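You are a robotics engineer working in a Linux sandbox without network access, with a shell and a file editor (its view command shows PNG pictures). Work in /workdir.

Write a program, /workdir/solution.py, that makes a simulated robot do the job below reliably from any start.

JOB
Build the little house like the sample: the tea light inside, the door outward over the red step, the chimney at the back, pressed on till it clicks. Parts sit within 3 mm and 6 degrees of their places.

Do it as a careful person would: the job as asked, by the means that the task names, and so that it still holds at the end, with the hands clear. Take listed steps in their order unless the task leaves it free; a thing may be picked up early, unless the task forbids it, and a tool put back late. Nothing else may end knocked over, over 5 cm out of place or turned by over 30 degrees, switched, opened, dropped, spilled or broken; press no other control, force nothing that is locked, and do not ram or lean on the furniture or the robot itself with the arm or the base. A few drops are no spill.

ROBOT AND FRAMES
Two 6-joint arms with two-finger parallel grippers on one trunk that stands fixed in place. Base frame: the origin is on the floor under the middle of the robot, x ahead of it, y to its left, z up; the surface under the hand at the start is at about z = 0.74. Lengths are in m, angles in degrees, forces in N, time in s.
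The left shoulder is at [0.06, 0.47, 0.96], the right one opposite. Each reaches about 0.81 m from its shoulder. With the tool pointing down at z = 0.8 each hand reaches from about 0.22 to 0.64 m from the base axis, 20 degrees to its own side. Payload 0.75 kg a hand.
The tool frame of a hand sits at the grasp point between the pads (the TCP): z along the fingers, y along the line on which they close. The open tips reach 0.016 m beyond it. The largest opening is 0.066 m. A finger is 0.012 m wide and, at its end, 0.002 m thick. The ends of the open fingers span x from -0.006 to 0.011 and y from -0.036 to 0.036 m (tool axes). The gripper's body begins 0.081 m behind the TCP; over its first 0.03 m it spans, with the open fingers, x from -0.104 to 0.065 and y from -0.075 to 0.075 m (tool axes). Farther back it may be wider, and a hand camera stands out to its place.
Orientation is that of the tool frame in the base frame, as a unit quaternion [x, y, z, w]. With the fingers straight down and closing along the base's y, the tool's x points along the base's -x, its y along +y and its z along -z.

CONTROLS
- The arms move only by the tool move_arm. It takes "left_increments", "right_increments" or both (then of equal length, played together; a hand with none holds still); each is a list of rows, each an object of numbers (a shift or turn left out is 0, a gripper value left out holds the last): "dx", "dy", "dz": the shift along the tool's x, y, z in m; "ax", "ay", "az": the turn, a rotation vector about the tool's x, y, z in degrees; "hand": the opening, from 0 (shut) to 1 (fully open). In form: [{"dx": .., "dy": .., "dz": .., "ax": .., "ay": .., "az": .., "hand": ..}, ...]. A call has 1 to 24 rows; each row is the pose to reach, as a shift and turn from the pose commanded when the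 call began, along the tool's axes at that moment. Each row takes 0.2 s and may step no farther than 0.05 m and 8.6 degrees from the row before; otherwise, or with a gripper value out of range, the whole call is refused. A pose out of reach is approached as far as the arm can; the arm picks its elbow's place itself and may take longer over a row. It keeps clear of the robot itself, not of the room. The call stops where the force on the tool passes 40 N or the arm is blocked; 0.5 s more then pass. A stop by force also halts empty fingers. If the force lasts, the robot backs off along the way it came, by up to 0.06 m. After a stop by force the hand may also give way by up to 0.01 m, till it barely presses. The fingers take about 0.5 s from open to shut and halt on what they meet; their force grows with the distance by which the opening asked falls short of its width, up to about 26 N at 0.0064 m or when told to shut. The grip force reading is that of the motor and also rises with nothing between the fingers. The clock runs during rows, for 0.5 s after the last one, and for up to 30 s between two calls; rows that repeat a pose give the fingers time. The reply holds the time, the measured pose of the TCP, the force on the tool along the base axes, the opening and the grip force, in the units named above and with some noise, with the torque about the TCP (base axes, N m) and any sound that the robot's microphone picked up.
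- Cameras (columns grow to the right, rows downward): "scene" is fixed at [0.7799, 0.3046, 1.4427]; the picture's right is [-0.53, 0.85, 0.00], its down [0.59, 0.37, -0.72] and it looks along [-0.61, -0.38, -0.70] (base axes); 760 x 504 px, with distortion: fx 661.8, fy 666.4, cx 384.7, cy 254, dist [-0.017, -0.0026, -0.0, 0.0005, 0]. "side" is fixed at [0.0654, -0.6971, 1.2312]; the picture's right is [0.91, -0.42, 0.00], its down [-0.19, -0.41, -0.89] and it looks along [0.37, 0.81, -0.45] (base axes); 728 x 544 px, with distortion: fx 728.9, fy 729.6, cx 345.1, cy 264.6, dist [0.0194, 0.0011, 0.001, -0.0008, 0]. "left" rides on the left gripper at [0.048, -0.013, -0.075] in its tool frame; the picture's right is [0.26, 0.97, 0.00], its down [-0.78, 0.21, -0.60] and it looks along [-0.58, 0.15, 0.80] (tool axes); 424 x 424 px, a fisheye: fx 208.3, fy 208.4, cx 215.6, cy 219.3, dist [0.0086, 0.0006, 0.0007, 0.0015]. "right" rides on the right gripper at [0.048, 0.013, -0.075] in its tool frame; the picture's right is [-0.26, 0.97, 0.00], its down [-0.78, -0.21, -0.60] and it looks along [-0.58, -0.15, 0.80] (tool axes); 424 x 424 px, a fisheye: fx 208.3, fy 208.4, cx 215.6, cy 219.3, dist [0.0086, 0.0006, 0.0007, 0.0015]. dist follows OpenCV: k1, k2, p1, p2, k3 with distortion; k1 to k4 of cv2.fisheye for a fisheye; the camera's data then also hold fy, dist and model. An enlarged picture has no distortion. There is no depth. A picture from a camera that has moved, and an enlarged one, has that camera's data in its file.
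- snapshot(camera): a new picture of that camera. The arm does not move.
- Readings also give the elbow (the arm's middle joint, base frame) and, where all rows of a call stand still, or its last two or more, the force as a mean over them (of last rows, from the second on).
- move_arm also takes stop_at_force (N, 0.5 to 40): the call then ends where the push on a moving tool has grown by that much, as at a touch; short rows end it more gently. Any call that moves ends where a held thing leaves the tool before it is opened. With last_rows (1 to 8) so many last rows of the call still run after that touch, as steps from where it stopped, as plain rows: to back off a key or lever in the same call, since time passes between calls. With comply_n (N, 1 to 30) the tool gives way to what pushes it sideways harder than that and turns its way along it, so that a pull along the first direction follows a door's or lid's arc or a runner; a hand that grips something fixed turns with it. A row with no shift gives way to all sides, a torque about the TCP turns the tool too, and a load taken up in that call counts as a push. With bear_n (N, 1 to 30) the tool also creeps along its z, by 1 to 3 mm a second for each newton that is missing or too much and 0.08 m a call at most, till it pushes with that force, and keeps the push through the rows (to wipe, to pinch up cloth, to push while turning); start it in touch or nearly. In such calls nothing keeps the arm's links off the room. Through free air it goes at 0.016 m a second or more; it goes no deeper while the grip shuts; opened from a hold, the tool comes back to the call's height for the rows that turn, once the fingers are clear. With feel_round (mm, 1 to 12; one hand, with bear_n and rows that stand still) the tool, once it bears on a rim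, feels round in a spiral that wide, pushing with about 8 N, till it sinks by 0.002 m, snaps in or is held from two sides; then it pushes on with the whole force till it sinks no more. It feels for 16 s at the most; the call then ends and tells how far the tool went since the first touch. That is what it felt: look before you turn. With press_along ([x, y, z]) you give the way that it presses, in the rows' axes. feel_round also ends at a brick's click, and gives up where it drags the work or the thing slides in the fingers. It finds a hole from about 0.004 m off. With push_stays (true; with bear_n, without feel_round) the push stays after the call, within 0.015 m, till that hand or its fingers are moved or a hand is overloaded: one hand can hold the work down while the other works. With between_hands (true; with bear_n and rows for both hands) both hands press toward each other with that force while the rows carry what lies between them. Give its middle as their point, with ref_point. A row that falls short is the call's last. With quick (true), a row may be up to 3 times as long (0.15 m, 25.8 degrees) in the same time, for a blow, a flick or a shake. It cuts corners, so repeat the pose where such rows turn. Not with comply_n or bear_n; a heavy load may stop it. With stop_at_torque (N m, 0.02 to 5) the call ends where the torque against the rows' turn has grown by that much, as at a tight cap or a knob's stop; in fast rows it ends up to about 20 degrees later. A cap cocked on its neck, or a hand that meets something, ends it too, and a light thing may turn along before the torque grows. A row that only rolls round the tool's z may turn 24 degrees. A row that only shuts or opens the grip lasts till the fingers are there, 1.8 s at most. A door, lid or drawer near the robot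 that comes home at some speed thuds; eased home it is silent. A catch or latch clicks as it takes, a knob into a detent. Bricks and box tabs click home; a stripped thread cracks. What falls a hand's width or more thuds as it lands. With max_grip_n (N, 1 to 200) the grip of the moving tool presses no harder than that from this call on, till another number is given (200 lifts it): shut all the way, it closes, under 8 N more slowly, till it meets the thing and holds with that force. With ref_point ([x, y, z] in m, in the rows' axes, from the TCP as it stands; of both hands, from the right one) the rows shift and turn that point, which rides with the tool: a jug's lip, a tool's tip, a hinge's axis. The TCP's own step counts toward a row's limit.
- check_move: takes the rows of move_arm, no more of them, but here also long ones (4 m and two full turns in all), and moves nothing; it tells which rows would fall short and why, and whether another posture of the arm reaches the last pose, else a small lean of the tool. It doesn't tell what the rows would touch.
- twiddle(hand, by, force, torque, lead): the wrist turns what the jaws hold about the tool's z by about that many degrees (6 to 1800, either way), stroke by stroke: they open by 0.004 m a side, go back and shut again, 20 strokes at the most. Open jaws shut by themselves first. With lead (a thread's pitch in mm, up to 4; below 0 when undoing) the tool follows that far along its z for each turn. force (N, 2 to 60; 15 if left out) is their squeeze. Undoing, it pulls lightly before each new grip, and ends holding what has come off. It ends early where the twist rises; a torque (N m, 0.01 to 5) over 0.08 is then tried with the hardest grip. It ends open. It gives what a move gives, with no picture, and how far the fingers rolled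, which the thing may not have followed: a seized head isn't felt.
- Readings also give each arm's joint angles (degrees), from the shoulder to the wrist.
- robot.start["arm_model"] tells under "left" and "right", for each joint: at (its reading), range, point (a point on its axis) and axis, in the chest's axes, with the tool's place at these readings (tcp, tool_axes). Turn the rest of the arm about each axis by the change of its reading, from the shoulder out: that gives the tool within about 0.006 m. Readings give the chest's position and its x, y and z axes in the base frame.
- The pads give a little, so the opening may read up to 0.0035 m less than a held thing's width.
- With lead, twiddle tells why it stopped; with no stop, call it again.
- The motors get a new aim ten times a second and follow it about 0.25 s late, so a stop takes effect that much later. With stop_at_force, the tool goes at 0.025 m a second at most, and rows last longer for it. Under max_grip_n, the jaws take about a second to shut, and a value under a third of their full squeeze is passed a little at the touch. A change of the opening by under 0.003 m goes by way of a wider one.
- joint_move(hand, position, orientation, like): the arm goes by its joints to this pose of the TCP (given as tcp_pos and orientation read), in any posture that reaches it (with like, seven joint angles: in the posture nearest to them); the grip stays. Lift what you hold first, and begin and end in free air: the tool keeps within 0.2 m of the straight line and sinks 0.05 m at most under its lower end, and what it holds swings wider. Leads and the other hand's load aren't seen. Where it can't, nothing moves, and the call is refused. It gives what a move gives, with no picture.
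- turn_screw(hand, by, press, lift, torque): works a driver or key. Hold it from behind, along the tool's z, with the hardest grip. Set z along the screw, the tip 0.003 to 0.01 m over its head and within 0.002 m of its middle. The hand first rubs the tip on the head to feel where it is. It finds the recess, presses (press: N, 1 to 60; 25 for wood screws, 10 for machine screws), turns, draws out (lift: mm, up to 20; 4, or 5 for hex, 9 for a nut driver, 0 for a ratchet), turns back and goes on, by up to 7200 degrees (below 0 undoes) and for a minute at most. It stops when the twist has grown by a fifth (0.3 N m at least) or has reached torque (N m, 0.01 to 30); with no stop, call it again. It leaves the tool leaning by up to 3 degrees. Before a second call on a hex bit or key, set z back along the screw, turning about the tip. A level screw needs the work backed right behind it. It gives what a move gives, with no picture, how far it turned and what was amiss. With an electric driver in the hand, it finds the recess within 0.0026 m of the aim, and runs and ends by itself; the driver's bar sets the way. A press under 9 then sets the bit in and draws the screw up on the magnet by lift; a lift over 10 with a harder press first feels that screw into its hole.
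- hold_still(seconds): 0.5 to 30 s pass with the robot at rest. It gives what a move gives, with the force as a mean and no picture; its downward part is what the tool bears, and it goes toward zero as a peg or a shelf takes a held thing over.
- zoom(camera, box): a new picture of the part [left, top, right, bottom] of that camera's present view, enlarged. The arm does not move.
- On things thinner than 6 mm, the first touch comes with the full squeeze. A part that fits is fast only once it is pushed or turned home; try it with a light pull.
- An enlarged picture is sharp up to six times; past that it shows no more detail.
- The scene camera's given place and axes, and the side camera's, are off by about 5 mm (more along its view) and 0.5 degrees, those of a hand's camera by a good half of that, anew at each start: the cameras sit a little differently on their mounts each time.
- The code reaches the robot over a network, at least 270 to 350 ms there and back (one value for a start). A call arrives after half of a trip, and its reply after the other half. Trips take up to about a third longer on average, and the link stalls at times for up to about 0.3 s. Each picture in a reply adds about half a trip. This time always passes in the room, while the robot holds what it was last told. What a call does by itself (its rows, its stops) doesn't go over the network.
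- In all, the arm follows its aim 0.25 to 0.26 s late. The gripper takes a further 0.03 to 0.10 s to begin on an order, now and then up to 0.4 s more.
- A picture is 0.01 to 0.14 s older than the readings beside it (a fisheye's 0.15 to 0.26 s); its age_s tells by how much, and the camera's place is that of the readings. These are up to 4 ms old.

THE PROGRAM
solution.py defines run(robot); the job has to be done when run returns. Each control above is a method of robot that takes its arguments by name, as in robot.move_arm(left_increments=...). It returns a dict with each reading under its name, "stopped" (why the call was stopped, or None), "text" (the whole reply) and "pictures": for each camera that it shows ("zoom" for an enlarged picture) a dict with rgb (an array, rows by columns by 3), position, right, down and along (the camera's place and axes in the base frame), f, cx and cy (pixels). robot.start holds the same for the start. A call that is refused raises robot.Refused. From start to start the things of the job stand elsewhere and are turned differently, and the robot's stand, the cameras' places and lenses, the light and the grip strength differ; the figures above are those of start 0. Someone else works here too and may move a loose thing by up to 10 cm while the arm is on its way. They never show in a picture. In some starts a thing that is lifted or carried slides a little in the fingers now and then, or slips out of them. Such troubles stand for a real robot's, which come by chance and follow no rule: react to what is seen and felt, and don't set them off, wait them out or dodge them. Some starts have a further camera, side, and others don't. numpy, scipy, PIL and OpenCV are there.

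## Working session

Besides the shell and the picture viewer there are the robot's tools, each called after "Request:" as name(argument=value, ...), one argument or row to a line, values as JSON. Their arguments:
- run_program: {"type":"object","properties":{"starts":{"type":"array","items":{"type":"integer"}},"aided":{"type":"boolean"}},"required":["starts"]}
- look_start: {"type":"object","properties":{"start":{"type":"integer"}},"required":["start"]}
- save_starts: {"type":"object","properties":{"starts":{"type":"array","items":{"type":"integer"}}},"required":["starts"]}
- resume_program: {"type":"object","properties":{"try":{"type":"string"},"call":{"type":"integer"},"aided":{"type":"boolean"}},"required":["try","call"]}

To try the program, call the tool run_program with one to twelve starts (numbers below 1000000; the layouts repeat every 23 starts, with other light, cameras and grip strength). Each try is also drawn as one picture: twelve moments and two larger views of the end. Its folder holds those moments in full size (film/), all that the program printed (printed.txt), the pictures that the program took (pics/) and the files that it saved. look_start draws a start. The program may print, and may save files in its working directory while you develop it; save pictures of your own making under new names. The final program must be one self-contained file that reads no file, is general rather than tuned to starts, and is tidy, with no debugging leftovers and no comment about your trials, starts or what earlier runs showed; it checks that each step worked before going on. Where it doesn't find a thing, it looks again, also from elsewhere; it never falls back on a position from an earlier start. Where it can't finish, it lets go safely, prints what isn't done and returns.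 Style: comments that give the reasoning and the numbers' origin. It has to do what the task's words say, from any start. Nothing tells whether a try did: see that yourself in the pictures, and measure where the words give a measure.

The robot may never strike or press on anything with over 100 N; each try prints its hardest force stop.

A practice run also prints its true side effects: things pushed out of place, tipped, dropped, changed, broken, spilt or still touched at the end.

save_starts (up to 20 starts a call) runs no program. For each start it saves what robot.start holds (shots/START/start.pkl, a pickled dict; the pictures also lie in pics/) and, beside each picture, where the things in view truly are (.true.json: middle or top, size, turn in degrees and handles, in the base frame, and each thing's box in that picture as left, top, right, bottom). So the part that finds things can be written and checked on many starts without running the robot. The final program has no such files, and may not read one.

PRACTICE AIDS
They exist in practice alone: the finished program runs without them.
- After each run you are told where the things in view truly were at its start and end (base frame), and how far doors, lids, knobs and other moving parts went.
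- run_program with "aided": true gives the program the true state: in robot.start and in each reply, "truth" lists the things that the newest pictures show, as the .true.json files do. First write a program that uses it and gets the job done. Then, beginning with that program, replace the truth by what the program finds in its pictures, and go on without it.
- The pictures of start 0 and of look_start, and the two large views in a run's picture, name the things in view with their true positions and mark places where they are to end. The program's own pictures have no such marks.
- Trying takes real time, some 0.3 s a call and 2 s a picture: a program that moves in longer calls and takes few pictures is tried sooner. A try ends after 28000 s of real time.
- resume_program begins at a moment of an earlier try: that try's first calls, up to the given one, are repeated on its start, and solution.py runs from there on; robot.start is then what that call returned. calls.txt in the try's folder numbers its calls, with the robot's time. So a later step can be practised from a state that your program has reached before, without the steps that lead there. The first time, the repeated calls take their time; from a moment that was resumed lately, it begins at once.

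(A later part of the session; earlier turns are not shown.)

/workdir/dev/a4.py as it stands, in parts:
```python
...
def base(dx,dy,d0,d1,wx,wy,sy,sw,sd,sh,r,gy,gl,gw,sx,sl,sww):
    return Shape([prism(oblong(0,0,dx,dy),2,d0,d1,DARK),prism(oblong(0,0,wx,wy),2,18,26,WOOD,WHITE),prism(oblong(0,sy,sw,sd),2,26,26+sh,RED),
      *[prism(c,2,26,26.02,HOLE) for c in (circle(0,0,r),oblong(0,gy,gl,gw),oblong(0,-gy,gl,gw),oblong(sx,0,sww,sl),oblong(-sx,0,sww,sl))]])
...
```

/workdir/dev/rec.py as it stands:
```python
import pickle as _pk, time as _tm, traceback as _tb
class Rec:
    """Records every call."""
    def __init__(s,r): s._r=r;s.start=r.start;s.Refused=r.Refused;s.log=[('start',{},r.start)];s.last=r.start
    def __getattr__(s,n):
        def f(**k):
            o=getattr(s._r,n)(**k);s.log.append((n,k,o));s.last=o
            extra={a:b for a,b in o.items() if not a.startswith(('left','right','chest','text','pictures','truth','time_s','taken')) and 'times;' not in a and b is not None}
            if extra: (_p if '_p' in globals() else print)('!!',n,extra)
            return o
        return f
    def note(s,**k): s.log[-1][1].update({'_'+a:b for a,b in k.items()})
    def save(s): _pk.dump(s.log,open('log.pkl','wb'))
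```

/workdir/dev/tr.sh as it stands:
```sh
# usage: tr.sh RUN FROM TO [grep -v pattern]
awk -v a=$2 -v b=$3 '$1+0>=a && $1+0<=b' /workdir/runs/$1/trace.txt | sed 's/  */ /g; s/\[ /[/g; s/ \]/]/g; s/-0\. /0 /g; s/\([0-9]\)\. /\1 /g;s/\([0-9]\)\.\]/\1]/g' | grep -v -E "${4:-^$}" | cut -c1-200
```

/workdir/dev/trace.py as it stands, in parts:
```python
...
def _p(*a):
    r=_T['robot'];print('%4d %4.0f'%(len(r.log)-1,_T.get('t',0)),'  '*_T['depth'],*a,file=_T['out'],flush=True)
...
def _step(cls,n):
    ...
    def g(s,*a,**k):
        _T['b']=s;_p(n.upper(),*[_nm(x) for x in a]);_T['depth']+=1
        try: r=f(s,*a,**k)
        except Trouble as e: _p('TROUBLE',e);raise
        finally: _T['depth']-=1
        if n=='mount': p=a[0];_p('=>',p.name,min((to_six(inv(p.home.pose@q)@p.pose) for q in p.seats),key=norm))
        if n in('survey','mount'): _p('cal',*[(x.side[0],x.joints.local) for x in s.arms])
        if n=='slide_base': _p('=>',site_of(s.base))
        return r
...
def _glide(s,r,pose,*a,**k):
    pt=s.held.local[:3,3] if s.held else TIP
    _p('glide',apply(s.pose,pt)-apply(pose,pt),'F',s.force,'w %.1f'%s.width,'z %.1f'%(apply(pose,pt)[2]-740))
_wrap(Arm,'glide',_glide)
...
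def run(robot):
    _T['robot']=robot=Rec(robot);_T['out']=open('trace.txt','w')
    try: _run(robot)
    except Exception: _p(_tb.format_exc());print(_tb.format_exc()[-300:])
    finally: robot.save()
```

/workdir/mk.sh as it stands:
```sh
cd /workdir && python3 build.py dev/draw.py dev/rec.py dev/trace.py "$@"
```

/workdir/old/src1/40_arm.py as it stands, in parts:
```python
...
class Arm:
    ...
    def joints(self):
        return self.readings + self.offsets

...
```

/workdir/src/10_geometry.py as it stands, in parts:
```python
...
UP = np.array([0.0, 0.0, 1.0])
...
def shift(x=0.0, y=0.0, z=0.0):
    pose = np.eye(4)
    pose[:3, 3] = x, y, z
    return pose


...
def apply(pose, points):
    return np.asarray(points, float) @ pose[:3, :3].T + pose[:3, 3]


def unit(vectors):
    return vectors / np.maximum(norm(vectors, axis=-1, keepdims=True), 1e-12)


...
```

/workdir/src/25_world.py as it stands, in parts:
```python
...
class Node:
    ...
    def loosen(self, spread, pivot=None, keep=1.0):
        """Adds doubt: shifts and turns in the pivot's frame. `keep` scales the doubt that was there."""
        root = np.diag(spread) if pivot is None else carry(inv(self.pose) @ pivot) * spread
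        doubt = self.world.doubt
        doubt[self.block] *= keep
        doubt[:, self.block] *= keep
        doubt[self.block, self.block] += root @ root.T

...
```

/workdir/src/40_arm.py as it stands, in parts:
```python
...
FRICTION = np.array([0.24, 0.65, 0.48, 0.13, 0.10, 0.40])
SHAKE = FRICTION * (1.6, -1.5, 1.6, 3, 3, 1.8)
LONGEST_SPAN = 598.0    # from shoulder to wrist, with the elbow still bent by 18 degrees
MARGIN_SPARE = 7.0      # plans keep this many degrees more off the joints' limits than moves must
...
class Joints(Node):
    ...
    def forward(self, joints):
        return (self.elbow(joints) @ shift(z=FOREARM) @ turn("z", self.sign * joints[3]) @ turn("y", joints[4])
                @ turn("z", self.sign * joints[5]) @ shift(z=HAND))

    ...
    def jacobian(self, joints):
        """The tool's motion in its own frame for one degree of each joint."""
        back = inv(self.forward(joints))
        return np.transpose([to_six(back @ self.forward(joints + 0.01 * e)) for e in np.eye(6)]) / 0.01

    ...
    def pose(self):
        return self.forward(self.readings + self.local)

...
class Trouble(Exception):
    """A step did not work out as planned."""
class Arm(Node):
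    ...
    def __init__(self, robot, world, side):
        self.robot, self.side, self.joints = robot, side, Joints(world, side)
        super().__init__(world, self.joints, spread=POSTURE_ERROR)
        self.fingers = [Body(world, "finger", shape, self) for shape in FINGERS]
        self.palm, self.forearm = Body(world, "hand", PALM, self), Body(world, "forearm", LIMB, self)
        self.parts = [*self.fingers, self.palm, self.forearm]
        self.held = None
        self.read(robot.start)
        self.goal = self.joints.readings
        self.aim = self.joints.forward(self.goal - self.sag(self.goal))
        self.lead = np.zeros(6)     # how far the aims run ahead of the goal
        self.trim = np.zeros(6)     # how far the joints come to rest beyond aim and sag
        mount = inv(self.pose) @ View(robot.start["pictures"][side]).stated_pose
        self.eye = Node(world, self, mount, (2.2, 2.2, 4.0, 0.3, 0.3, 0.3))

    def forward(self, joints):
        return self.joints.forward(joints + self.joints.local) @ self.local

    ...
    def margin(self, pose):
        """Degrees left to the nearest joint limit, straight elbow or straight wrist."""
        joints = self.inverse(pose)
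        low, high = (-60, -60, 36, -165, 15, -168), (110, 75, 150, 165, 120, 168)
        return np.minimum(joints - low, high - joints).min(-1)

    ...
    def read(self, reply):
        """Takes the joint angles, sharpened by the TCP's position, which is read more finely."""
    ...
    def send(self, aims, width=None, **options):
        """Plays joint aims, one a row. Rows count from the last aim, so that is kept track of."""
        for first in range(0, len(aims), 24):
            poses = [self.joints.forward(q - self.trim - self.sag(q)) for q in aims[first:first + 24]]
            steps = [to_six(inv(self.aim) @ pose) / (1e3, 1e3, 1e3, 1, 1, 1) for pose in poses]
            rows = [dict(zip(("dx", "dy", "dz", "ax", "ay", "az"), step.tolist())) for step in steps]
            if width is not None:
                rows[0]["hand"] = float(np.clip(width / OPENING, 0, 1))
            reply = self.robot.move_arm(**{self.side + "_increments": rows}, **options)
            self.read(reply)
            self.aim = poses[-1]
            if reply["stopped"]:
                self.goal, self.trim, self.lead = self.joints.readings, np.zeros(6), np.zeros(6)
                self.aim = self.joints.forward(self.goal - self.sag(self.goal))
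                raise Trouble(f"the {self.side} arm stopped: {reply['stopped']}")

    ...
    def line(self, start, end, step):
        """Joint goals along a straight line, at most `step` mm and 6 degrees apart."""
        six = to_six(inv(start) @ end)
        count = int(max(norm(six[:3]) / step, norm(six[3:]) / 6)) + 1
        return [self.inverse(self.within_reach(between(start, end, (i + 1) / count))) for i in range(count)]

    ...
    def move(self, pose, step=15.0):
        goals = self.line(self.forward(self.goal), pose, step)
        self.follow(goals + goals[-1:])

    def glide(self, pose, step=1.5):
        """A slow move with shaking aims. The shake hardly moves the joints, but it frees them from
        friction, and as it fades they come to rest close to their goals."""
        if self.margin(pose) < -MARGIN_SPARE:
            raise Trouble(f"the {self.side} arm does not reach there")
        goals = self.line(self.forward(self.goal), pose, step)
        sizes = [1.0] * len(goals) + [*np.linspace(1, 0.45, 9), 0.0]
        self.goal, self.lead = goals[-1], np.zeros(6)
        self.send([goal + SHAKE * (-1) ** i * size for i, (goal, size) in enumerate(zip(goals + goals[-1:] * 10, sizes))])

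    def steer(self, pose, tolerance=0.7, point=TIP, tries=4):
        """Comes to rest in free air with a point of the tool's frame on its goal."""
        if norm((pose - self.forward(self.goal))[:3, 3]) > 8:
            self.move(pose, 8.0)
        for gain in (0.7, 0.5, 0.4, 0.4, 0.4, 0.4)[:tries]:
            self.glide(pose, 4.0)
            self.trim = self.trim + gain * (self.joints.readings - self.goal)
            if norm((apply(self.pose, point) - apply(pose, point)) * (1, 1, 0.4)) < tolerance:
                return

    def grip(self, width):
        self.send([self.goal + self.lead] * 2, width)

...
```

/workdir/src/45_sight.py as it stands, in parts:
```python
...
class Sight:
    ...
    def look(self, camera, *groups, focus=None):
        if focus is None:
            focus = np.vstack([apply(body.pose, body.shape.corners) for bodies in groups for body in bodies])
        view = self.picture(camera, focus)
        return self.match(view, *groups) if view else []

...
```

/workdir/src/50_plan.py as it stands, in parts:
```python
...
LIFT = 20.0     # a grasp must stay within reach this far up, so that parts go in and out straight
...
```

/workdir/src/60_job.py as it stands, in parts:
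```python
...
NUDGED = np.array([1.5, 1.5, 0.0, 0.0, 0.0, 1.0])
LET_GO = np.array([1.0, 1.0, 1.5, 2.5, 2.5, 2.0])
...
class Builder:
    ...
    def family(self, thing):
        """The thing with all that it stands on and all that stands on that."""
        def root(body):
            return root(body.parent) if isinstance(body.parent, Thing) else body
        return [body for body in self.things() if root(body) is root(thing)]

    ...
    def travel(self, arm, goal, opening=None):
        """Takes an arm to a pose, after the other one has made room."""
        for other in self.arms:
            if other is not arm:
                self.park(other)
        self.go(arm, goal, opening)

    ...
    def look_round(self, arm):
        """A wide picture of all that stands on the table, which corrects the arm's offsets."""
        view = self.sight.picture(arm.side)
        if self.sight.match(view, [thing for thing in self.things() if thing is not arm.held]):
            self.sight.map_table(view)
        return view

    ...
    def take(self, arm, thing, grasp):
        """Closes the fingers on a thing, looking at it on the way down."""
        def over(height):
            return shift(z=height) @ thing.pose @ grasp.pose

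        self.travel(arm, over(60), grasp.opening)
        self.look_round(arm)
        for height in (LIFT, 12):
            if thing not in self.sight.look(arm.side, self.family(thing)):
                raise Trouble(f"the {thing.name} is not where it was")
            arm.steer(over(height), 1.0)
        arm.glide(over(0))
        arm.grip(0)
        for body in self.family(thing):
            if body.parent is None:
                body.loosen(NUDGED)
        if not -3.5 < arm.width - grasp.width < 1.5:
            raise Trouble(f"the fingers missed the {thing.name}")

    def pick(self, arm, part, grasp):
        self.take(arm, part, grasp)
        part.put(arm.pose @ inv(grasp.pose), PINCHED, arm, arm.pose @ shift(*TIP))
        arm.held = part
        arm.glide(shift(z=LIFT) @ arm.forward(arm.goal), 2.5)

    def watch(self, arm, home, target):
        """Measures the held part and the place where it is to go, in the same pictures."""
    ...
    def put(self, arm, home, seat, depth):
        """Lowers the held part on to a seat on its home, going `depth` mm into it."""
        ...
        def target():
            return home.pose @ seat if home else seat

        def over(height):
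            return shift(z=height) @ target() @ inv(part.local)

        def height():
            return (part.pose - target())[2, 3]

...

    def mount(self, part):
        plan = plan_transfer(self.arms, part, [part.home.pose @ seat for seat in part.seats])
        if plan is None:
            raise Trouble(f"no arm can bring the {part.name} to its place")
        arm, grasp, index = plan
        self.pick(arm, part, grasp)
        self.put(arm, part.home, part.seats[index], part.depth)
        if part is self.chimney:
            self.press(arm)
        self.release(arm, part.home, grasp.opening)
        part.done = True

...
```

```bash
cd /workdir && python3 - <<'E'
import re
p='src/40_arm.py';s=open(p).read()
s=s.replace("SHAKE = FRICTION * (1.6, -1.5, 1.6, 3, 3, 1.8)\n","SHAKE = FRICTION * (2.6, -2.8, 2.7, 3.3, 3.3, 2.2)     # the motors' lag passes on about a third of it\nSTIFFNESS = np.array([1.0, 3.8, 3.8, 1.3, 0.65, 0.25])  # N m a degree, from pressing on the work\n")
a=s.index("    def glide(");b=s.index("    def steer(")
s=s[:a]+'''    def glide(self, pose, step=1.5, push=0.0):
        """A slow move with shaking aims. The shake hardly moves the joints, but it frees them from
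        friction, and as it fades they come to rest close to their goals.

        At the end the fingertips push straight down with `push` N. Just aiming lower would also
        shove the work sideways, as the joints are not equally soft."""
        if self.margin(pose) < -MARGIN_SPARE:
            raise Trouble(f"the {self.side} arm does not reach there")
        goals = self.line(self.forward(self.goal), pose, step)
        self.goal = goals[-1]
        levers = np.degrees(pose[2, :3] @ self.joints.jacobian(self.goal)[:3]) / 1000
        self.lead = -push * levers / STIFFNESS
        if push:
            goals += list(np.linspace(self.goal, self.goal + self.lead, 6)[1:])
        sizes = [1.0] * len(goals) + [*np.linspace(1, 0.35, 11), 0.0]
        self.send([goal + SHAKE * (-1) ** i * size for i, (goal, size) in enumerate(zip(goals + goals[-1:] * 12, sizes))])

'''+s[b:]
s=s.replace("(0.7, 0.5, 0.4, 0.4, 0.4, 0.4)[:tries]","(0.6, 0.4, 0.3, 0.3)[:tries]")
s=s.replace("            self.aim = poses[-1]\n","            self.aim = poses[-1]\n            self.heard += str(reply.get(\"heard\", \"\"))\n")
s=s.replace("        self.held = None\n","        self.held, self.heard = None, \"\"\n")
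open(p,'w').write(s)

p='src/60_job.py';s=open(p).read()
a=s.index("        def height():");b=s.index("    def mount(")
s=s[:a]+'''        def miss():
            return apply(part.pose, foot) - apply(target(), foot)

        foot = (0, 0, part.shape.corners[:, 2].min())
        # A gable comes down outside the side walls and then moves in against them.
        outward = unit((target() - home.pose)[:3, 3] * (1, 1, 0)) * 12 if part in (self.door, self.window) else 0 * UP
        self.travel(arm, shift(*outward) @ over(depth + 16))
        self.look_round(arm)
        self.watch(arm, home, target())
        for _ in range(8):
            arm.steer(over(depth + 5), 1.3, apply(part.local, foot))
            self.watch(arm, home, target())
            if not depth:
                arm.glide(over(0), 1.0, 0.3)
                if miss()[2] < 2 and (not home or abs(miss() @ target()[:3, 1]) < 0.9):
                    return
                continue
            aside = np.zeros(3)
            for _ in range(4):
                arm.glide(shift(*aside) @ over(depth - 1), 1.0, 2.0)
                if miss()[2] < depth - 2:
                    for push in (2.5, 4, 6):
                        arm.glide(over(0), 1.0, push)
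                        if miss()[2] < 1.5 or "snap" in arm.heard:
                            return
                    break
                aside -= miss() * (1, 1, 0)
        raise Trouble(f"the {part.name} does not go in")

    def release(self, arm, home, opening):
        part = arm.held
        part.put(part.pose, LET_GO, home)
        arm.held = None
        arm.grip(opening)
        arm.glide(shift(z=LIFT) @ arm.forward(arm.goal), 2.5)
        arm.move(shift(z=25) @ arm.forward(arm.goal))
        if home:
            self.base.loosen(NUDGED)
            home.loosen(NUDGED)
        return part in [body for camera in (arm.side, *self.sight.fixed) for body in self.sight.look(camera, self.family(part))]

    def press(self, arm):
        for push in (5, 8, 12, 16):
            if "snap" not in arm.heard:
                arm.glide(arm.forward(arm.goal), push=push)

'''+s[b:]
s=s.replace("        self.pick(arm, part, grasp)\n        self.put(arm, part.home","        self.pick(arm, part, grasp)\n        arm.heard = \"\"\n        self.put(arm, part.home")
s=s.replace("arm.steer(over(height), 1.0)","arm.steer(over(height), 1.5)")
open(p,'w').write(s)

p='dev/trace.py';s=open(p).read()
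s=s.replace("    except Exception: _p(_tb.format_exc());print(_tb.format_exc()[-300:])\n","""    except Trouble as e:
        print('TROUBLE',str(e)[:90],[a.held.name for a in _T['b'].arms if a.held])
        for c in ['left','right']+_T['b'].sight.fixed: robot.snapshot(camera=c)
    except Exception: _p(_tb.format_exc());print(_tb.format_exc()[-300:])
""")
s=s.replace("'F',s.force,","'push %g'%(a[1] if len(a)>1 else k.get('push',0)),")
open(p,'w').write(s)
p='dev/rec.py';s=open(p).read()
s=s.replace("'time_s','taken'","'time_s','taken','stopped in'")
open(p,'w').write(s)
E
python3 -c "
import json;d=json.load(open('/workdir/shots/0/pics/000_scene.true.json'));print(d['things'][0],d['things'][2])"; sh mk.sh; rm -rf runs/00[1-9]* runs/010* runs/011*
```

```text
{'name': 'house base', 'centre': [0.469, -0.101, 0.754], 'size': [0.13, 0.104, 0.029], 'yaw': 99.0, 'tilt': 0, 'foot_top_z': [0.74, 0.769], 'box': [167, 338, 302, 445]} {'name': 'door gable', 'centre': [0.429, 0.167, 0.801], 'size': [0.076, 0.006, 0.106], 'yaw': 29.0, 'tilt': 0, 'foot_top_z': [0.748, 0.854], 'box': [437, 407, 449, 499]}
```

Request:
run_program(
  starts=[1,3,4,6,7,8,9,10,12,13,14,17],
  aided=true,
)

```text
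start 1: the program ran to its end; ended at 563 s after 256 calls; force stops 0; side effects: none; picture: runs/015_start1/film.png
truly, at the start (base frame, m): house base middle [0.433, -0.13, 0.754], turned -144.0 degrees; battery tea light middle [0.31, -0.027, 0.758], turned -67.0 degrees; door gable middle [0.414, 0.034, 0.801], turned -17.0 degrees; window gable middle [0.436, 0.107, 0.801], turned -17.0 degrees; side wall middle [0.425, 0.07, 0.782], turned -17.0 degrees; side wall middle [0.403, -0.003, 0.782], turned -17.0 degrees; house roof middle [0.372, -0.276, 0.777], turned -91.0 degrees; chimney middle [0.252, -0.126, 0.752], turned 35.0 degrees; parts holder middle [0.419, 0.052, 0.748], turned -107.0 degrees; finished house middle [0.447, -0.451, 0.823], turned -125.0 degrees; sample card middle [0.299, -0.415, 0.752], turned -90.0 degrees; staff middle [0.425, -0.637, 0.817], turned -90.0 degrees; blue rag middle [0.589, 0.116, 0.743], its own corners [[0.507, 0.186, 0.743], [0.519, 0.039, 0.743], [0.665, 0.047, 0.746], [0.654, 0.194, 0.743]], 100% lying open; decoupage glue jar middle [0.583, -0.652, 0.788], turned -110.0 degrees; nutcracker arm middle [0.425, -0.685, 0.78], turned -90.0 degrees; toy drum middle [0.34, -0.65, 0.752], turned -90.0 degrees
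truly, at the end (base frame, m): house base middle [0.329, -0.103, 0.754], turned -85.0 degrees; battery tea light middle [0.328, -0.104, 0.776], turned -36.0 degrees; door gable middle [0.297, -0.106, 0.811], turned -85.0 degrees; window gable middle [0.36, -0.1, 0.811], turned -85.0 degrees; side wall middle [0.325, -0.069, 0.792], turned 5.0 degrees; house roof middle [0.328, -0.103, 0.856], turned -85.0 degrees; chimney middle [0.252, -0.126, 0.752], turned 35.0 degrees; parts holder middle [0.416, 0.054, 0.748], turned -105.0 degrees; sample card middle [0.299, -0.415, 0.752], turned -90.0 degrees; blue rag middle [0.589, 0.116, 0.743], its own corners [[0.507, 0.186, 0.743], [0.519, 0.039, 0.743], [0.665, 0.047, 0.746], [0.654, 0.194, 0.743]], 100% lying open; finished house middle [0.447, -0.451, 0.823], turned -125.0 degrees
TROUBLE no arm can bring the chimney to its place []

start 3: the program ran to its end; ended at 701 s after 296 calls; force stops 0; side effects: none; picture: runs/015_start3/film.png
truly, at the start (base frame, m): house base middle [0.471, -0.022, 0.754], turned 30.0 degrees; battery tea light middle [0.297, 0.159, 0.758], turned -121.0 degrees; door gable middle [0.416, 0.165, 0.801], turned 10.0 degrees; window gable middle [0.403, 0.24, 0.801], turned 10.0 degrees; side wall middle [0.41, 0.202, 0.782], turned 10.0 degrees; side wall middle [0.423, 0.128, 0.782], turned 10.0 degrees; house roof middle [0.308, -0.085, 0.777], turned -86.0 degrees; chimney middle [0.329, 0.09, 0.752], turned -14.0 degrees; parts holder middle [0.413, 0.184, 0.748], turned -80.0 degrees; blue rag middle [0.589, 0.266, 0.743], its own corners [[0.507, 0.336, 0.743], [0.519, 0.189, 0.743], [0.665, 0.197, 0.746], [0.654, 0.344, 0.743]], 100% lying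 open; sample card middle [0.299, -0.265, 0.752], turned -90.0 degrees; finished house middle [0.429, -0.276, 0.823], turned -99.0 degrees
truly, at the end (base frame, m): house base middle [0.434, 0.006, 0.754], turned 8.0 degrees; battery tea light middle [0.434, 0.005, 0.776], turned 164.0 degrees; door gable middle [0.438, -0.026, 0.811], turned 8.0 degrees; window gable middle [0.43, 0.038, 0.811], turned 8.0 degrees; side wall middle [0.4, 0.001, 0.792], turned -83.0 degrees; side wall middle [0.469, 0.01, 0.792], turned -82.0 degrees; house roof middle [0.434, 0.006, 0.856], turned 7.0 degrees; chimney middle [0.43, 0.034, 0.894], turned -4.0 degrees; staff middle [0.425, -0.487, 0.817], turned -90.0 degrees; toy drum middle [0.34, -0.5, 0.752], turned -90.0 degrees; hat bobble middle [0.28, -0.5, 0.749], turned -90.0 degrees; nutcracker arm middle [0.425, -0.535, 0.78], turned -90.0 degrees; nutcracker body middle [0.315, -0.6, 0.778], turned -100.0 degrees; finished house middle [0.429, -0.276, 0.823], turned -99.0 degrees; nutcracker arm middle [0.425, -0.583, 0.78], turned -90.0 degrees; sample card middle [0.299, -0.265, 0.752], turned -90.0 degrees

start 4: the program ran to its end; ended at 209 s after 105 calls; force stops 0; side effects: th side2 on the floor; picture: runs/015_start4/film.png
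truly, at the start (base frame, m): house base middle [0.47, -0.212, 0.754], turned -5.0 degrees; battery tea light middle [0.362, -0.121, 0.758], turned -97.0 degrees; door gable middle [0.301, 0.03, 0.801], turned -4.0 degrees; window gable middle [0.307, 0.106, 0.801], turned -4.0 degrees; side wall middle [0.304, 0.068, 0.782], turned -4.0 degrees; side wall middle [0.298, -0.008, 0.782], turned -4.0 degrees; house roof middle [0.323, -0.253, 0.777], turned -89.0 degrees; chimney middle [0.243, -0.204, 0.752], turned 133.0 degrees; parts holder middle [0.303, 0.049, 0.748], turned -94.0 degrees; blue rag middle [0.589, 0.116, 0.743], its own corners [[0.507, 0.186, 0.743], [0.519, 0.039, 0.743], [0.665, 0.047, 0.746], [0.654, 0.194, 0.743]], 100% lying open; finished house middle [0.43, -0.435, 0.823], turned -121.0 degrees; sample card middle [0.299, -0.415, 0.752], turned -90.0 degrees
truly, at the end (base frame, m): house base middle [0.438, -0.084, 0.754], turned -6.0 degrees; battery tea light middle [0.439, -0.084, 0.776], turned -130.0 degrees; door gable middle [0.301, 0.028, 0.801], turned -5.0 degrees; window gable middle [0.307, 0.104, 0.801], turned -5.0 degrees; side wall middle [0.304, 0.066, 0.782], turned -5.0 degrees; side wall middle [0.732, -0.26, 0.003], turned -10.0 degrees; house roof middle [0.323, -0.253, 0.777], turned -89.0 degrees; chimney middle [0.243, -0.204, 0.752], turned 133.0 degrees; parts holder middle [0.302, 0.046, 0.748], turned -95.0 degrees; blue rag middle [0.589, 0.116, 0.743], its own corners [[0.507, 0.186, 0.743], [0.519, 0.039, 0.743], [0.665, 0.047, 0.746], [0.654, 0.194, 0.743]], 100% lying open; sample card middle [0.299, -0.415, 0.752], turned -90.0 degrees; finished house middle [0.43, -0.435, 0.823], turned -121.0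 degrees
TROUBLE the right arm stopped: stopped in row 12 (right hand): the held thing left the tool; the c ['side wall']

start 6: the program ran to its end; ended at 555 s after 256 calls; force stops 0; side effects: none; picture: runs/015_start6/film.png
truly, at the start (base frame, m): house base middle [0.467, -0.264, 0.754], turned -115.0 degrees; battery tea light middle [0.369, -0.127, 0.758], turned -102.0 degrees; door gable middle [0.355, -0.005, 0.801], turned -7.0 degrees; window gable middle [0.365, 0.071, 0.801], turned -7.0 degrees; side wall middle [0.36, 0.033, 0.782], turned -7.0 degrees; side wall middle [0.35, -0.042, 0.782], turned -7.0 degrees; house roof middle [0.313, -0.347, 0.777], turned -93.0 degrees; chimney middle [0.293, -0.147, 0.752], turned 177.0 degrees; parts holder middle [0.358, 0.014, 0.748], turned -97.0 degrees; finished house middle [0.457, -0.504, 0.823], turned -70.0 degrees; sample card middle [0.299, -0.465, 0.752], turned -90.0 degrees; blue rag middle [0.589, 0.066, 0.743], its own corners [[0.507, 0.136, 0.743], [0.519, -0.011, 0.743], [0.665, -0.003, 0.746], [0.654, 0.144, 0.743]], 100% lying open; staff middle [0.425, -0.687, 0.817], turned -90.0 degrees; toy drum middle [0.34, -0.7, 0.752], turned -90.0 degrees; hat bobble middle [0.28, -0.7, 0.749], turned -90.0 degrees; nutcracker arm middle [0.425, -0.735, 0.78], turned -90.0 degrees
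truly, at the end (base frame, m): house base middle [0.471, -0.104, 0.754], turned -26.0 degrees; door gable middle [0.457, -0.133, 0.811], turned -26.0 degrees; window gable middle [0.485, -0.075, 0.811], turned -26.0 degrees; side wall middle [0.44, -0.089, 0.792], turned 64.0 degrees; side wall middle [0.503, -0.119, 0.792], turned 64.0 degrees; house roof middle [0.471, -0.103, 0.855], turned -26.0 degrees; chimney middle [0.375, -0.18, 0.752], turned 173.0 degrees; parts holder middle [0.354, 0.012, 0.748], turned -97.0 degrees; sample card middle [0.299, -0.465, 0.752], turned -90.0 degrees; blue rag middle [0.589, 0.066, 0.743], its own corners [[0.507, 0.136, 0.743], [0.519, -0.011, 0.743], [0.665, -0.003, 0.746], [0.654, 0.144, 0.743]], 100% lying open; finished house middle [0.457, -0.504, 0.823], turned -70.0 degrees
TROUBLE the chimney is not where it was []

start 7: the program ran to its end; ended at 611 s after 272 calls; force stops 0; side effects: none; picture: runs/015_start7/film.png
truly, at the start (base frame, m): house base middle [0.487, -0.021, 0.754], turned -86.0 degrees; battery tea light middle [0.355, 0.001, 0.758], turned -109.0 degrees; door gable middle [0.363, 0.142, 0.801], turned -7.0 degrees; window gable middle [0.373, 0.218, 0.801], turned -7.0 degrees; side wall middle [0.368, 0.18, 0.782], turned -7.0 degrees; side wall middle [0.358, 0.105, 0.782], turned -7.0 degrees; house roof middle [0.417, -0.164, 0.777], turned -176.0 degrees; chimney middle [0.306, -0.035, 0.752], turned -2.0 degrees; parts holder middle [0.366, 0.161, 0.748], turned -97.0 degrees; sample card middle [0.349, -0.315, 0.752], turned -90.0 degrees; finished house middle [0.52, -0.331, 0.823], turned -69.0 degrees; blue rag middle [0.639, 0.216, 0.743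], its own corners [[0.557, 0.286, 0.743], [0.569, 0.139, 0.743], [0.715, 0.147, 0.746], [0.704, 0.294, 0.743]], 100% lying open
truly, at the end (base frame, m): house base middle [0.392, -0.027, 0.754], turned -96.0 degrees; battery tea light middle [0.393, -0.027, 0.776], turned -146.0 degrees; door gable middle [0.361, -0.024, 0.811], turned -95.0 degrees; window gable middle [0.424, -0.031, 0.811], turned -95.0 degrees; side wall middle [0.396, 0.007, 0.792], turned -5.0 degrees; side wall middle [0.389, -0.062, 0.792], turned -6.0 degrees; house roof middle [0.393, -0.028, 0.856], turned -96.0 degrees; chimney middle [0.306, -0.035, 0.752], turned -2.0 degrees; parts holder middle [0.363, 0.161, 0.748], turned -97.0 degrees; sample card middle [0.349, -0.315, 0.752], turned -90.0 degrees; finished house middle [0.52, -0.331, 0.823], turned -69.0 degrees; blue rag middle [0.639, 0.216, 0.743], its own corners [[0.557, 0.286, 0.743], [0.569, 0.139, 0.743], [0.715, 0.147, 0.746], [0.704, 0.294, 0.743]], 100% lying open
TROUBLE no arm can bring the chimney to its place []

start 8: the program ran to its end; ended at 93 s after 58 calls; force stops 0; side effects: th light is still touched; picture: runs/015_start8/film.png
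truly, at the start (base frame, m): house base middle [0.453, -0.005, 0.754], turned -175.0 degrees; battery tea light middle [0.285, -0.006, 0.758], turned -63.0 degrees; door gable middle [0.365, 0.167, 0.801], turned -17.0 degrees; window gable middle [0.386, 0.24, 0.801], turned -17.0 degrees; side wall middle [0.376, 0.204, 0.782], turned -17.0 degrees; side wall middle [0.354, 0.131, 0.782], turned -17.0 degrees; house roof middle [0.327, -0.132, 0.777], turned -90.0 degrees; chimney middle [0.344, 0.029, 0.752], turned 91.0 degrees; parts holder middle [0.37, 0.185, 0.748], turned -107.0 degrees; sample card middle [0.299, -0.265, 0.752], turned -90.0 degrees; finished house middle [0.415, -0.294, 0.823], turned -76.0 degrees; blue rag middle [0.589, 0.266, 0.743], its own corners [[0.507, 0.336, 0.743], [0.519, 0.189, 0.743], [0.665, 0.197, 0.746], [0.654, 0.344, 0.743]], 100% lying open
truly, at the end (base frame, m): house base middle [0.453, -0.005, 0.754], turned -175.0 degrees; battery tea light middle [0.454, -0.004, 0.777], turned -59.0 degrees; door gable middle [0.365, 0.167, 0.801], turned -17.0 degrees; window gable middle [0.386, 0.24, 0.801], turned -17.0 degrees; side wall middle [0.376, 0.204, 0.782], turned -17.0 degrees; side wall middle [0.354, 0.131, 0.782], turned -17.0 degrees; house roof middle [0.327, -0.132, 0.777], turned -90.0 degrees; chimney middle [0.344, 0.029, 0.752], turned 91.0 degrees; parts holder middle [0.37, 0.185, 0.748], turned -107.0 degrees; finished house middle [0.415, -0.294, 0.823], turned -76.0 degrees; blue rag middle [0.589, 0.266, 0.743], its own corners [[0.507, 0.336, 0.743], [0.519, 0.189, 0.743], [0.665, 0.197, 0.746], [0.654, 0.344, 0.743]], 100% lying open; sample card middle [0.299, -0.265, 0.752], turned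 -90.0 degrees; pine shelf block middle [0.762, 0.275, 0.749], turned -94.0 degrees; narrow foam brush middle [0.863, 0.072, 0.745], turned -4.0 degrees; medium foam brush middle [0.868, 0.121, 0.745], turned 2.0 degrees
TROUBLE the right arm stopped: stopped in row 3 (right hand): the held thing left the tool; the co ['tea light']

start 9: the program ran to its end; ended at 820 s after 346 calls; force stops 0; side effects: none; picture: runs/015_start9/film.png
truly, at the start (base frame, m): house base middle [0.56, -0.076, 0.754], turned -179.0 degrees; battery tea light middle [0.414, -0.071, 0.758], turned -100.0 degrees; door gable middle [0.528, 0.122, 0.801], turned -15.0 degrees; window gable middle [0.548, 0.196, 0.801], turned -15.0 degrees; side wall middle [0.538, 0.159, 0.782], turned -15.0 degrees; side wall middle [0.518, 0.085, 0.782], turned -15.0 degrees; house roof middle [0.38, -0.179, 0.777], turned 11.0 degrees; chimney middle [0.512, -0.214, 0.752], turned -169.0 degrees; sample card middle [0.399, -0.315, 0.752], turned -90.0 degrees; parts holder middle [0.533, 0.141, 0.748], turned -105.0 degrees; finished house middle [0.574, -0.326, 0.823], turned -75.0 degrees
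truly, at the end (base frame, m): house base middle [0.403, -0.015, 0.754], turned 180.0 degrees; battery tea light middle [0.403, -0.015, 0.776], turned -69.0 degrees; door gable middle [0.402, 0.018, 0.811], turned -180.0 degrees; window gable middle [0.403, -0.047, 0.811], turned -1.0 degrees; side wall middle [0.438, -0.015, 0.792], turned -90.0 degrees; side wall middle [0.368, -0.015, 0.792], turned -90.0 degrees; house roof middle [0.403, -0.014, 0.856], turned -180.0 degrees; chimney middle [0.403, -0.042, 0.894], turned -79.0 degrees; hat bobble middle [0.38, -0.55, 0.749], turned -90.0 degrees; staff middle [0.525, -0.537, 0.817], turned -90.0 degrees; sample card middle [0.399, -0.315, 0.752], turned -90.0 degrees; toy drum middle [0.44, -0.55, 0.752], turned -90.0 degrees; nutcracker body middle [0.415, -0.65, 0.778], turned -100.0 degrees; nutcracker arm middle [0.525, -0.585, 0.78], turned -90.0 degrees; finished house middle [0.574, -0.326, 0.823], turned -75.0 degrees; parts holder middle [0.525, -0.585, 0.754], turned -90.0 degrees

start 10: the program ran to its end; ended at 549 s after 243 calls; force stops 0; side effects: none; picture: runs/015_start10/film.png
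truly, at the start (base frame, m): house base middle [0.572, -0.103, 0.754], turned 18.0 degrees; battery tea light middle [0.408, -0.064, 0.758], turned -39.0 degrees; door gable middle [0.489, 0.079, 0.801], turned 9.0 degrees; window gable middle [0.477, 0.154, 0.801], turned 9.0 degrees; side wall middle [0.483, 0.117, 0.782], turned 9.0 degrees; side wall middle [0.495, 0.042, 0.782], turned 9.0 degrees; house roof middle [0.428, -0.229, 0.777], turned -89.0 degrees; chimney middle [0.361, -0.15, 0.752], turned -88.0 degrees; parts holder middle [0.486, 0.098, 0.748], turned -81.0 degrees; sample card middle [0.399, -0.365, 0.752], turned -90.0 degrees; finished house middle [0.546, -0.402, 0.823], turned -70.0 degrees; blue rag middle [0.689, 0.166, 0.743], its own corners [[0.607, 0.236, 0.743], [0.619, 0.089, 0.743], [0.765, 0.097, 0.746], [0.754, 0.244, 0.743]], 100% lying open
truly, at the end (base frame, m): house base middle [0.401, -0.047, 0.754], turned -13.0 degrees; battery tea light middle [0.401, -0.047, 0.776], turned -82.0 degrees; door gable middle [0.394, -0.078, 0.811], turned -13.0 degrees; window gable middle [0.409, -0.016, 0.811], turned -13.0 degrees; side wall middle [0.367, -0.04, 0.792], turned -103.0 degrees; side wall middle [0.435, -0.055, 0.792], turned -103.0 degrees; house roof middle [0.481, -0.269, 0.777], turned -88.0 degrees; chimney middle [0.361, -0.15, 0.752], turned -88.0 degrees; sample card middle [0.399, -0.365, 0.752], turned -90.0 degrees; finished house middle [0.546, -0.402, 0.823], turned -70.0 degrees; parts holder middle [0.479, 0.104, 0.748], turned -80.0 degrees; staff middle [0.525, -0.587, 0.817], turned -90.0 degrees; toy drum middle [0.44, -0.6, 0.752], turned -90.0 degrees; hat bobble middle [0.38, -0.6, 0.749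], turned -90.0 degrees; nutcracker arm middle [0.525, -0.635, 0.78], turned -90.0 degrees; parts holder middle [0.525, -0.635, 0.754], turned -90.0 degrees
TROUBLE the roof is not where it was []

start 12: the program ran to its end; ended at 580 s after 269 calls; force stops 0; side effects: none; picture: runs/015_start12/film.png
truly, at the start (base frame, m): house base middle [0.425, -0.023, 0.754], turned -33.0 degrees; battery tea light middle [0.306, -0.056, 0.758], turned -178.0 degrees; door gable middle [0.465, 0.143, 0.801], turned 13.0 degrees; window gable middle [0.449, 0.217, 0.801], turned 13.0 degrees; side wall middle [0.457, 0.18, 0.782], turned 13.0 degrees; side wall middle [0.473, 0.106, 0.782], turned 13.0 degrees; house roof middle [0.385, -0.172, 0.777], turned -85.0 degrees; chimney middle [0.298, -0.147, 0.752], turned -42.0 degrees; parts holder middle [0.461, 0.162, 0.748], turned -77.0 degrees; sample card middle [0.349, -0.315, 0.752], turned -90.0 degrees; finished house middle [0.464, -0.329, 0.823], turned -116.0 degrees; blue rag middle [0.639, 0.216, 0.743], its own corners [[0.557, 0.286, 0.743], [0.569, 0.139, 0.743], [0.715, 0.147, 0.746], [0.704, 0.294, 0.743]], 100% lying open
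truly, at the end (base frame, m): house base middle [0.376, -0.014, 0.754], turned -35.0 degrees; door gable middle [0.357, -0.04, 0.811], turned -35.0 degrees; window gable middle [0.394, 0.013, 0.811], turned -35.0 degrees; side wall middle [0.347, 0.006, 0.792], turned -125.0 degrees; side wall middle [0.404, -0.034, 0.792], turned -126.0 degrees; house roof middle [0.376, -0.013, 0.855], turned -35.0 degrees; chimney middle [0.378, -0.159, 0.752], turned -43.0 degrees; sample card middle [0.349, -0.315, 0.752], turned -90.0 degrees; finished house middle [0.464, -0.329, 0.823], turned -116.0 degrees; parts holder middle [0.454, 0.169, 0.748], turned -76.0 degrees
TROUBLE the chimney is not where it was []

start 13: the program ran to its end; ended at 679 s after 312 calls; force stops 0; side effects: none; picture: runs/015_start13/film.png
truly, at the start (base frame, m): house base middle [0.513, -0.042, 0.754], turned -63.0 degrees; battery tea light middle [0.368, -0.09, 0.758], turned -60.0 degrees; door gable middle [0.417, 0.126, 0.801], turned -27.0 degrees; window gable middle [0.451, 0.194, 0.801], turned -27.0 degrees; side wall middle [0.434, 0.16, 0.782], turned -27.0 degrees; side wall middle [0.4, 0.092, 0.782], turned -27.0 degrees; house roof middle [0.374, -0.195, 0.777], turned 90.0 degrees; chimney middle [0.367, 0.004, 0.752], turned -101.0 degrees; parts holder middle [0.426, 0.143, 0.748], turned -117.0 degrees; sample card middle [0.349, -0.315, 0.752], turned -90.0 degrees; finished house middle [0.516, -0.255, 0.823], turned -114.0 degrees; blue rag middle [0.639, 0.216, 0.743], its own corners [[0.557, 0.286, 0.743], [0.569, 0.139, 0.743], [0.715, 0.147, 0.746], [0.704, 0.294, 0.743]], 100% lying open
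truly, at the end (base frame, m): house base middle [0.444, -0.026, 0.754], turned -94.0 degrees; battery tea light middle [0.445, -0.026, 0.776], turned -126.0 degrees; door gable middle [0.412, -0.024, 0.811], turned -94.0 degrees; window gable middle [0.477, -0.029, 0.811], turned -94.0 degrees; side wall middle [0.446, 0.008, 0.792], turned -4.0 degrees; side wall middle [0.441, -0.062, 0.792], turned -4.0 degrees; house roof middle [0.447, -0.027, 0.856], turned -94.0 degrees; chimney middle [0.475, -0.029, 0.894], turned -77.0 degrees; staff middle [0.475, -0.537, 0.817], turned -90.0 degrees; sample card middle [0.349, -0.315, 0.752], turned -90.0 degrees; hat bobble middle [0.33, -0.55, 0.749], turned -90.0 degrees; toy drum middle [0.39, -0.55, 0.752], turned -90.0 degrees; nutcracker arm middle [0.475, -0.585, 0.78], turned -90.0 degrees; nutcracker body middle [0.365, -0.65, 0.778], turned -100.0 degrees; parts holder middle [0.475, -0.585, 0.754], turned -90.0 degrees; finished house middle [0.516, -0.255, 0.823], turned -114.0 degrees

start 14: the program ran to its end; ended at 620 s after 279 calls; force stops 0; side effects: none; picture: runs/015_start14/film.png
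truly, at the start (base frame, m): house base middle [0.455, 0.017, 0.754], turned 156.0 degrees; battery tea light middle [0.273, 0.04, 0.758], turned 54.0 degrees; door gable middle [0.366, 0.176, 0.801], turned 21.0 degrees; window gable middle [0.34, 0.247, 0.801], turned 21.0 degrees; side wall middle [0.353, 0.212, 0.782], turned 21.0 degrees; side wall middle [0.38, 0.141, 0.782], turned 21.0 degrees; house roof middle [0.295, -0.112, 0.777], turned 102.0 degrees; chimney middle [0.407, -0.1, 0.752], turned -13.0 degrees; finished house middle [0.468, -0.261, 0.823], turned -55.0 degrees; parts holder middle [0.36, 0.194, 0.748], turned -69.0 degrees; sample card middle [0.299, -0.265, 0.752], turned -90.0 degrees; blue rag middle [0.589, 0.266, 0.743], its own corners [[0.507, 0.336, 0.743], [0.519, 0.189, 0.743], [0.665, 0.197, 0.746], [0.654, 0.344, 0.743]], 100% lying open
truly, at the end (base frame, m): house base middle [0.404, 0.014, 0.754], turned 158.0 degrees; battery tea light middle [0.405, 0.013, 0.776], turned 62.0 degrees; door gable middle [0.416, 0.044, 0.811], turned 158.0 degrees; window gable middle [0.392, -0.016, 0.811], turned -22.0 degrees; side wall middle [0.437, 0.001, 0.792], turned -112.0 degrees; side wall middle [0.372, 0.027, 0.792], turned -112.0 degrees; house roof middle [0.405, 0.015, 0.856], turned 158.0 degrees; chimney middle [0.394, -0.011, 0.894], turned -7.0 degrees; staff middle [0.425, -0.487, 0.817], turned -90.0 degrees; toy drum middle [0.34, -0.5, 0.752], turned -90.0 degrees; hat bobble middle [0.28, -0.5, 0.749], turned -90.0 degrees; nutcracker arm middle [0.425, -0.535, 0.78], turned -90.0 degrees; nutcracker body middle [0.315, -0.6, 0.778], turned -100.0 degrees; sample card middle [0.299, -0.265, 0.752],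 turned -90.0 degrees; nutcracker arm middle [0.425, -0.583, 0.78], turned -90.0 degrees; parts holder middle [0.425, -0.535, 0.754], turned -90.0 degrees

start 17: the program ran to its end; ended at 544 s after 275 calls; force stops 0; side effects: none; picture: runs/015_start17/film.png
truly, at the start (base frame, m): house base middle [0.572, -0.137, 0.754], turned 38.0 degrees; battery tea light middle [0.41, -0.052, 0.758], turned 66.0 degrees; door gable middle [0.471, 0.088, 0.801], turned 8.0 degrees; window gable middle [0.461, 0.164, 0.801], turned 8.0 degrees; side wall middle [0.466, 0.126, 0.782], turned 8.0 degrees; side wall middle [0.476, 0.051, 0.782], turned 8.0 degrees; house roof middle [0.421, -0.227, 0.777], turned -85.0 degrees; chimney middle [0.434, -0.124, 0.752], turned -57.0 degrees; sample card middle [0.399, -0.365, 0.752], turned -90.0 degrees; finished house middle [0.559, -0.333, 0.823], turned -107.0 degrees; parts holder middle [0.469, 0.107, 0.748], turned -82.0 degrees; staff middle [0.525, -0.587, 0.817], turned -90.0 degrees
truly, at the end (base frame, m): house base middle [0.422, -0.045, 0.754], turned -34.0 degrees; battery tea light middle [0.423, -0.045, 0.776], turned -29.0 degrees; door gable middle [0.404, -0.071, 0.811], turned -33.0 degrees; window gable middle [0.44, -0.018, 0.811], turned -33.0 degrees; side wall middle [0.393, -0.026, 0.792], turned -124.0 degrees; side wall middle [0.451, -0.064, 0.792], turned 56.0 degrees; house roof middle [0.5, -0.193, 0.777], turned -86.0 degrees; chimney middle [0.354, -0.129, 0.752], turned -26.0 degrees; sample card middle [0.399, -0.365, 0.752], turned -90.0 degrees; finished house middle [0.559, -0.333, 0.823], turned -107.0 degrees; parts holder middle [0.463,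 0.109, 0.748], turned -82.0 degrees; staff middle [0.525, -0.587, 0.817], turned -90.0 degrees; toy drum middle [0.44, -0.6, 0.752], turned -90.0 degrees; hat bobble middle [0.38, -0.6, 0.749], turned -90.0 degrees; nutcracker arm middle [0.525, -0.635, 0.78], turned -90.0 degrees; parts holder middle [0.525, -0.635, 0.754], turned -90.0 degrees
TROUBLE the roof is not where it was []
```

```bash
cd /workdir; sh dev/tr.sh 015_start4 92 110 'cal'; sh dev/tr.sh 015_start8 44 60 'cal'; tail -8 runs/015_start4/calls.txt | cut -c1-200; ls runs/015_start4/pics | tail -8; ls runs/015_start4/film; python3 - <<'E'
import pickle
l=pickle.load(open('/workdir/runs/015_start4/log.pkl','rb'))
for n,k,o in l[-7:-4]: print(o['right_tcp_pos'],o['right_orientation'],o['right_grip_width'],o['right_wrist_force'],o.get('heard'))
for r in l[-5][1]['right_increments']: print([round(v*(1000 if k[0]=='d' else 1)) for k,v in r.items()],end='')
for n,k,o in l[-4:]: print(o.get('time_s'),[(t['centre'],t['tilt']) for t in o['truth'] if t['name']=='side wall'] if isinstance(o['truth'],list) else o['truth'].keys())
E
```

```text
 92 180 glide [0.54 1.43 0.76] push 0 w 14.3 z 83.0
 93 183 glide [0.09 -0.66 -0.93] push 0 w 14.3 z 83.0
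 94 183 see right holder+ 0.95/568 [0 0.2 -0.1 0 0 0] 
 96 188 glide [-0.07 2 -0.5] push 0 w 14.3 z 75.0
 97 192 glide [-0.32 -0.37 -0.85] push 0 w 14.3 z 75.0
 98 197 glide [0.5 -2.63 -0.69] push 0 w 14.3 z 63.0
 100 203 glide [-0.77 -1.35 -0.19] push 0 w 4.7 z 36.0
 100 203 PUT right base 
 101 203 !! move_arm {'stopped': 'stopped in row 12 (right hand): the held thing left the tool; the commanded pose is now the measured one', 'heard': 'thud, thud'}
 101 206 TROUBLE the right arm stopped: stopped in row 12 (right hand): the held thing left the tool; the commanded pose is now the measured one
 101 206 TROUBLE the right arm stopped: stopped in row 12 (right hand): the held thing left the tool; the commanded pose is now the measured one
 44 66 see right tea light 0.87/188 [0.9 0 1.4 -0.1 0 0.3] 
 45 70 glide [-0.43 -0.17 0.28] push 0 w 52.0 z 23.5
 46 75 glide [0.58 -1.43 -1.91] push 0 w 52.0 z 11.5
 48 82 glide [0.28 0.89 -0.79] push 0 w 34.8 z 20.0
 48 82 PUT right base 
 50 86 see right* sample+ 0.91/533 [-1.3 -1.4 1.3 -0.3 -0.3 -0.2] MISS sample,side wall,side wall,door gable,window gable,roof
 51 86 see right base 0.93/441 [-0.2 -0.2 0.3 0.1 0 -0] | tea light 0.21/160 [2.9 5.2 -1.9 0.3 0 -0] MISS tea light
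 52 86 see scene base 0.89/577 [-0.1 0.2 0.2 0 0 -0] | tea light 0.45/52 [0.1 0.1 -0.8 0.4 -0.4 0] 
 53 86 see side base 0.91/643 [-12.8 -7.5 -3.5 -0.1 0.3 -0.4] | tea light 0.22/110 [0.1 -0.1 -0.1 0 0 -0] MISS tea light
 54 86 !! move_arm {'stopped': 'stopped in row 3 (right hand): the held thing left the tool; the commanded pose is now the measured one'}
 54 91 TROUBLE the right arm stopped: stopped in row 3 (right hand): the held thing left the tool; the commanded pose is now the measured one
 54 91 TROUBLE the right arm stopped: stopped in row 3 (right hand): the held thing left the tool; the commanded pose is now the measured one
98 196.8 s move_arm
99 198.2 s move_arm
100 203.3 s move_arm
101 206.5 s move_arm
102 206.8 s snapshot
103 207.2 s snapshot
104 207.7 s snapshot
105 208.2 s snapshot
129_left.json
129_left.png
130_right.json
130_right.png
131_scene.json
131_scene.png
132_side.json
132_side.png
00_0s.png
01_16s.png
02_22s.png
03_41s.png
04_63s.png
05_83s.png
06_94s.png
07_115s.png
08_141s.png
09_170s.png
10_192s.png
11_209s.png
[0.2937, -0.0036, 0.821] [0.003, 0.966, -0.028, 0.257] 0.0047 [-0.5, -1.2, 1.8] None
[0.2928, -0.0024, 0.841] [0.004, 0.966, -0.026, 0.255] 0.0047 [-0.1, -1.2, -0.5] None
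[0.3458, -0.0327, 0.8814] [-0.259, 0.956, -0.046, 0.13] 0.0002 [-0.6, -0.4, -0.4] thud, thud
[-11, 2, -17, -1, 0, 0][-17, 1, -28, -1, 0, 0][-23, 0, -38, -1, 0, 1][-29, -1, -49, -1, 0, 1][-35, -2, -59, 0, 0, 1][-43, -8, -45, 0, 3, -5][-49, -14, -34, -1, 6, -12][-55, -20, -22, -2, 9, -18][-61, -26, -11, -3, 11, -24][-69, -32, -3, -5, 13, -30][-78, -38, 5, -8, 15, -36][-86, -43, 12, -11, 16, -41][-96, -49, 18, -15, 17, -46][-106, -55, 25, -18, 17, -52][-117, -61, 30, -22, 16, -57][-128, -67, 36, -25, 15, -62][-140, -73, 41, -29, 13, -67][-152, -80, 46, -32, 10, -72][-165, -88, 51, -35, 7, -76][-179, -96, 55, -37, 3, -81][-179, -96, 55, -37, 3, -81][-167, -98, 68, -38, 4, -81][-161, -98, 78, -38, 4, -81][-154, -98, 87, -38, 4, -81]None [([0.304, 0.066, 0.782], 0), ([0.728, -0.243, 0.022], 80)]
None [([0.304, 0.066, 0.782], 0), ([0.732, -0.26, 0.003], 90)]
None [([0.304, 0.066, 0.782], 0), ([0.732, -0.26, 0.003], 90)]
None [([0.304, 0.066, 0.782], 0), ([0.732, -0.26, 0.003], 90)]
```

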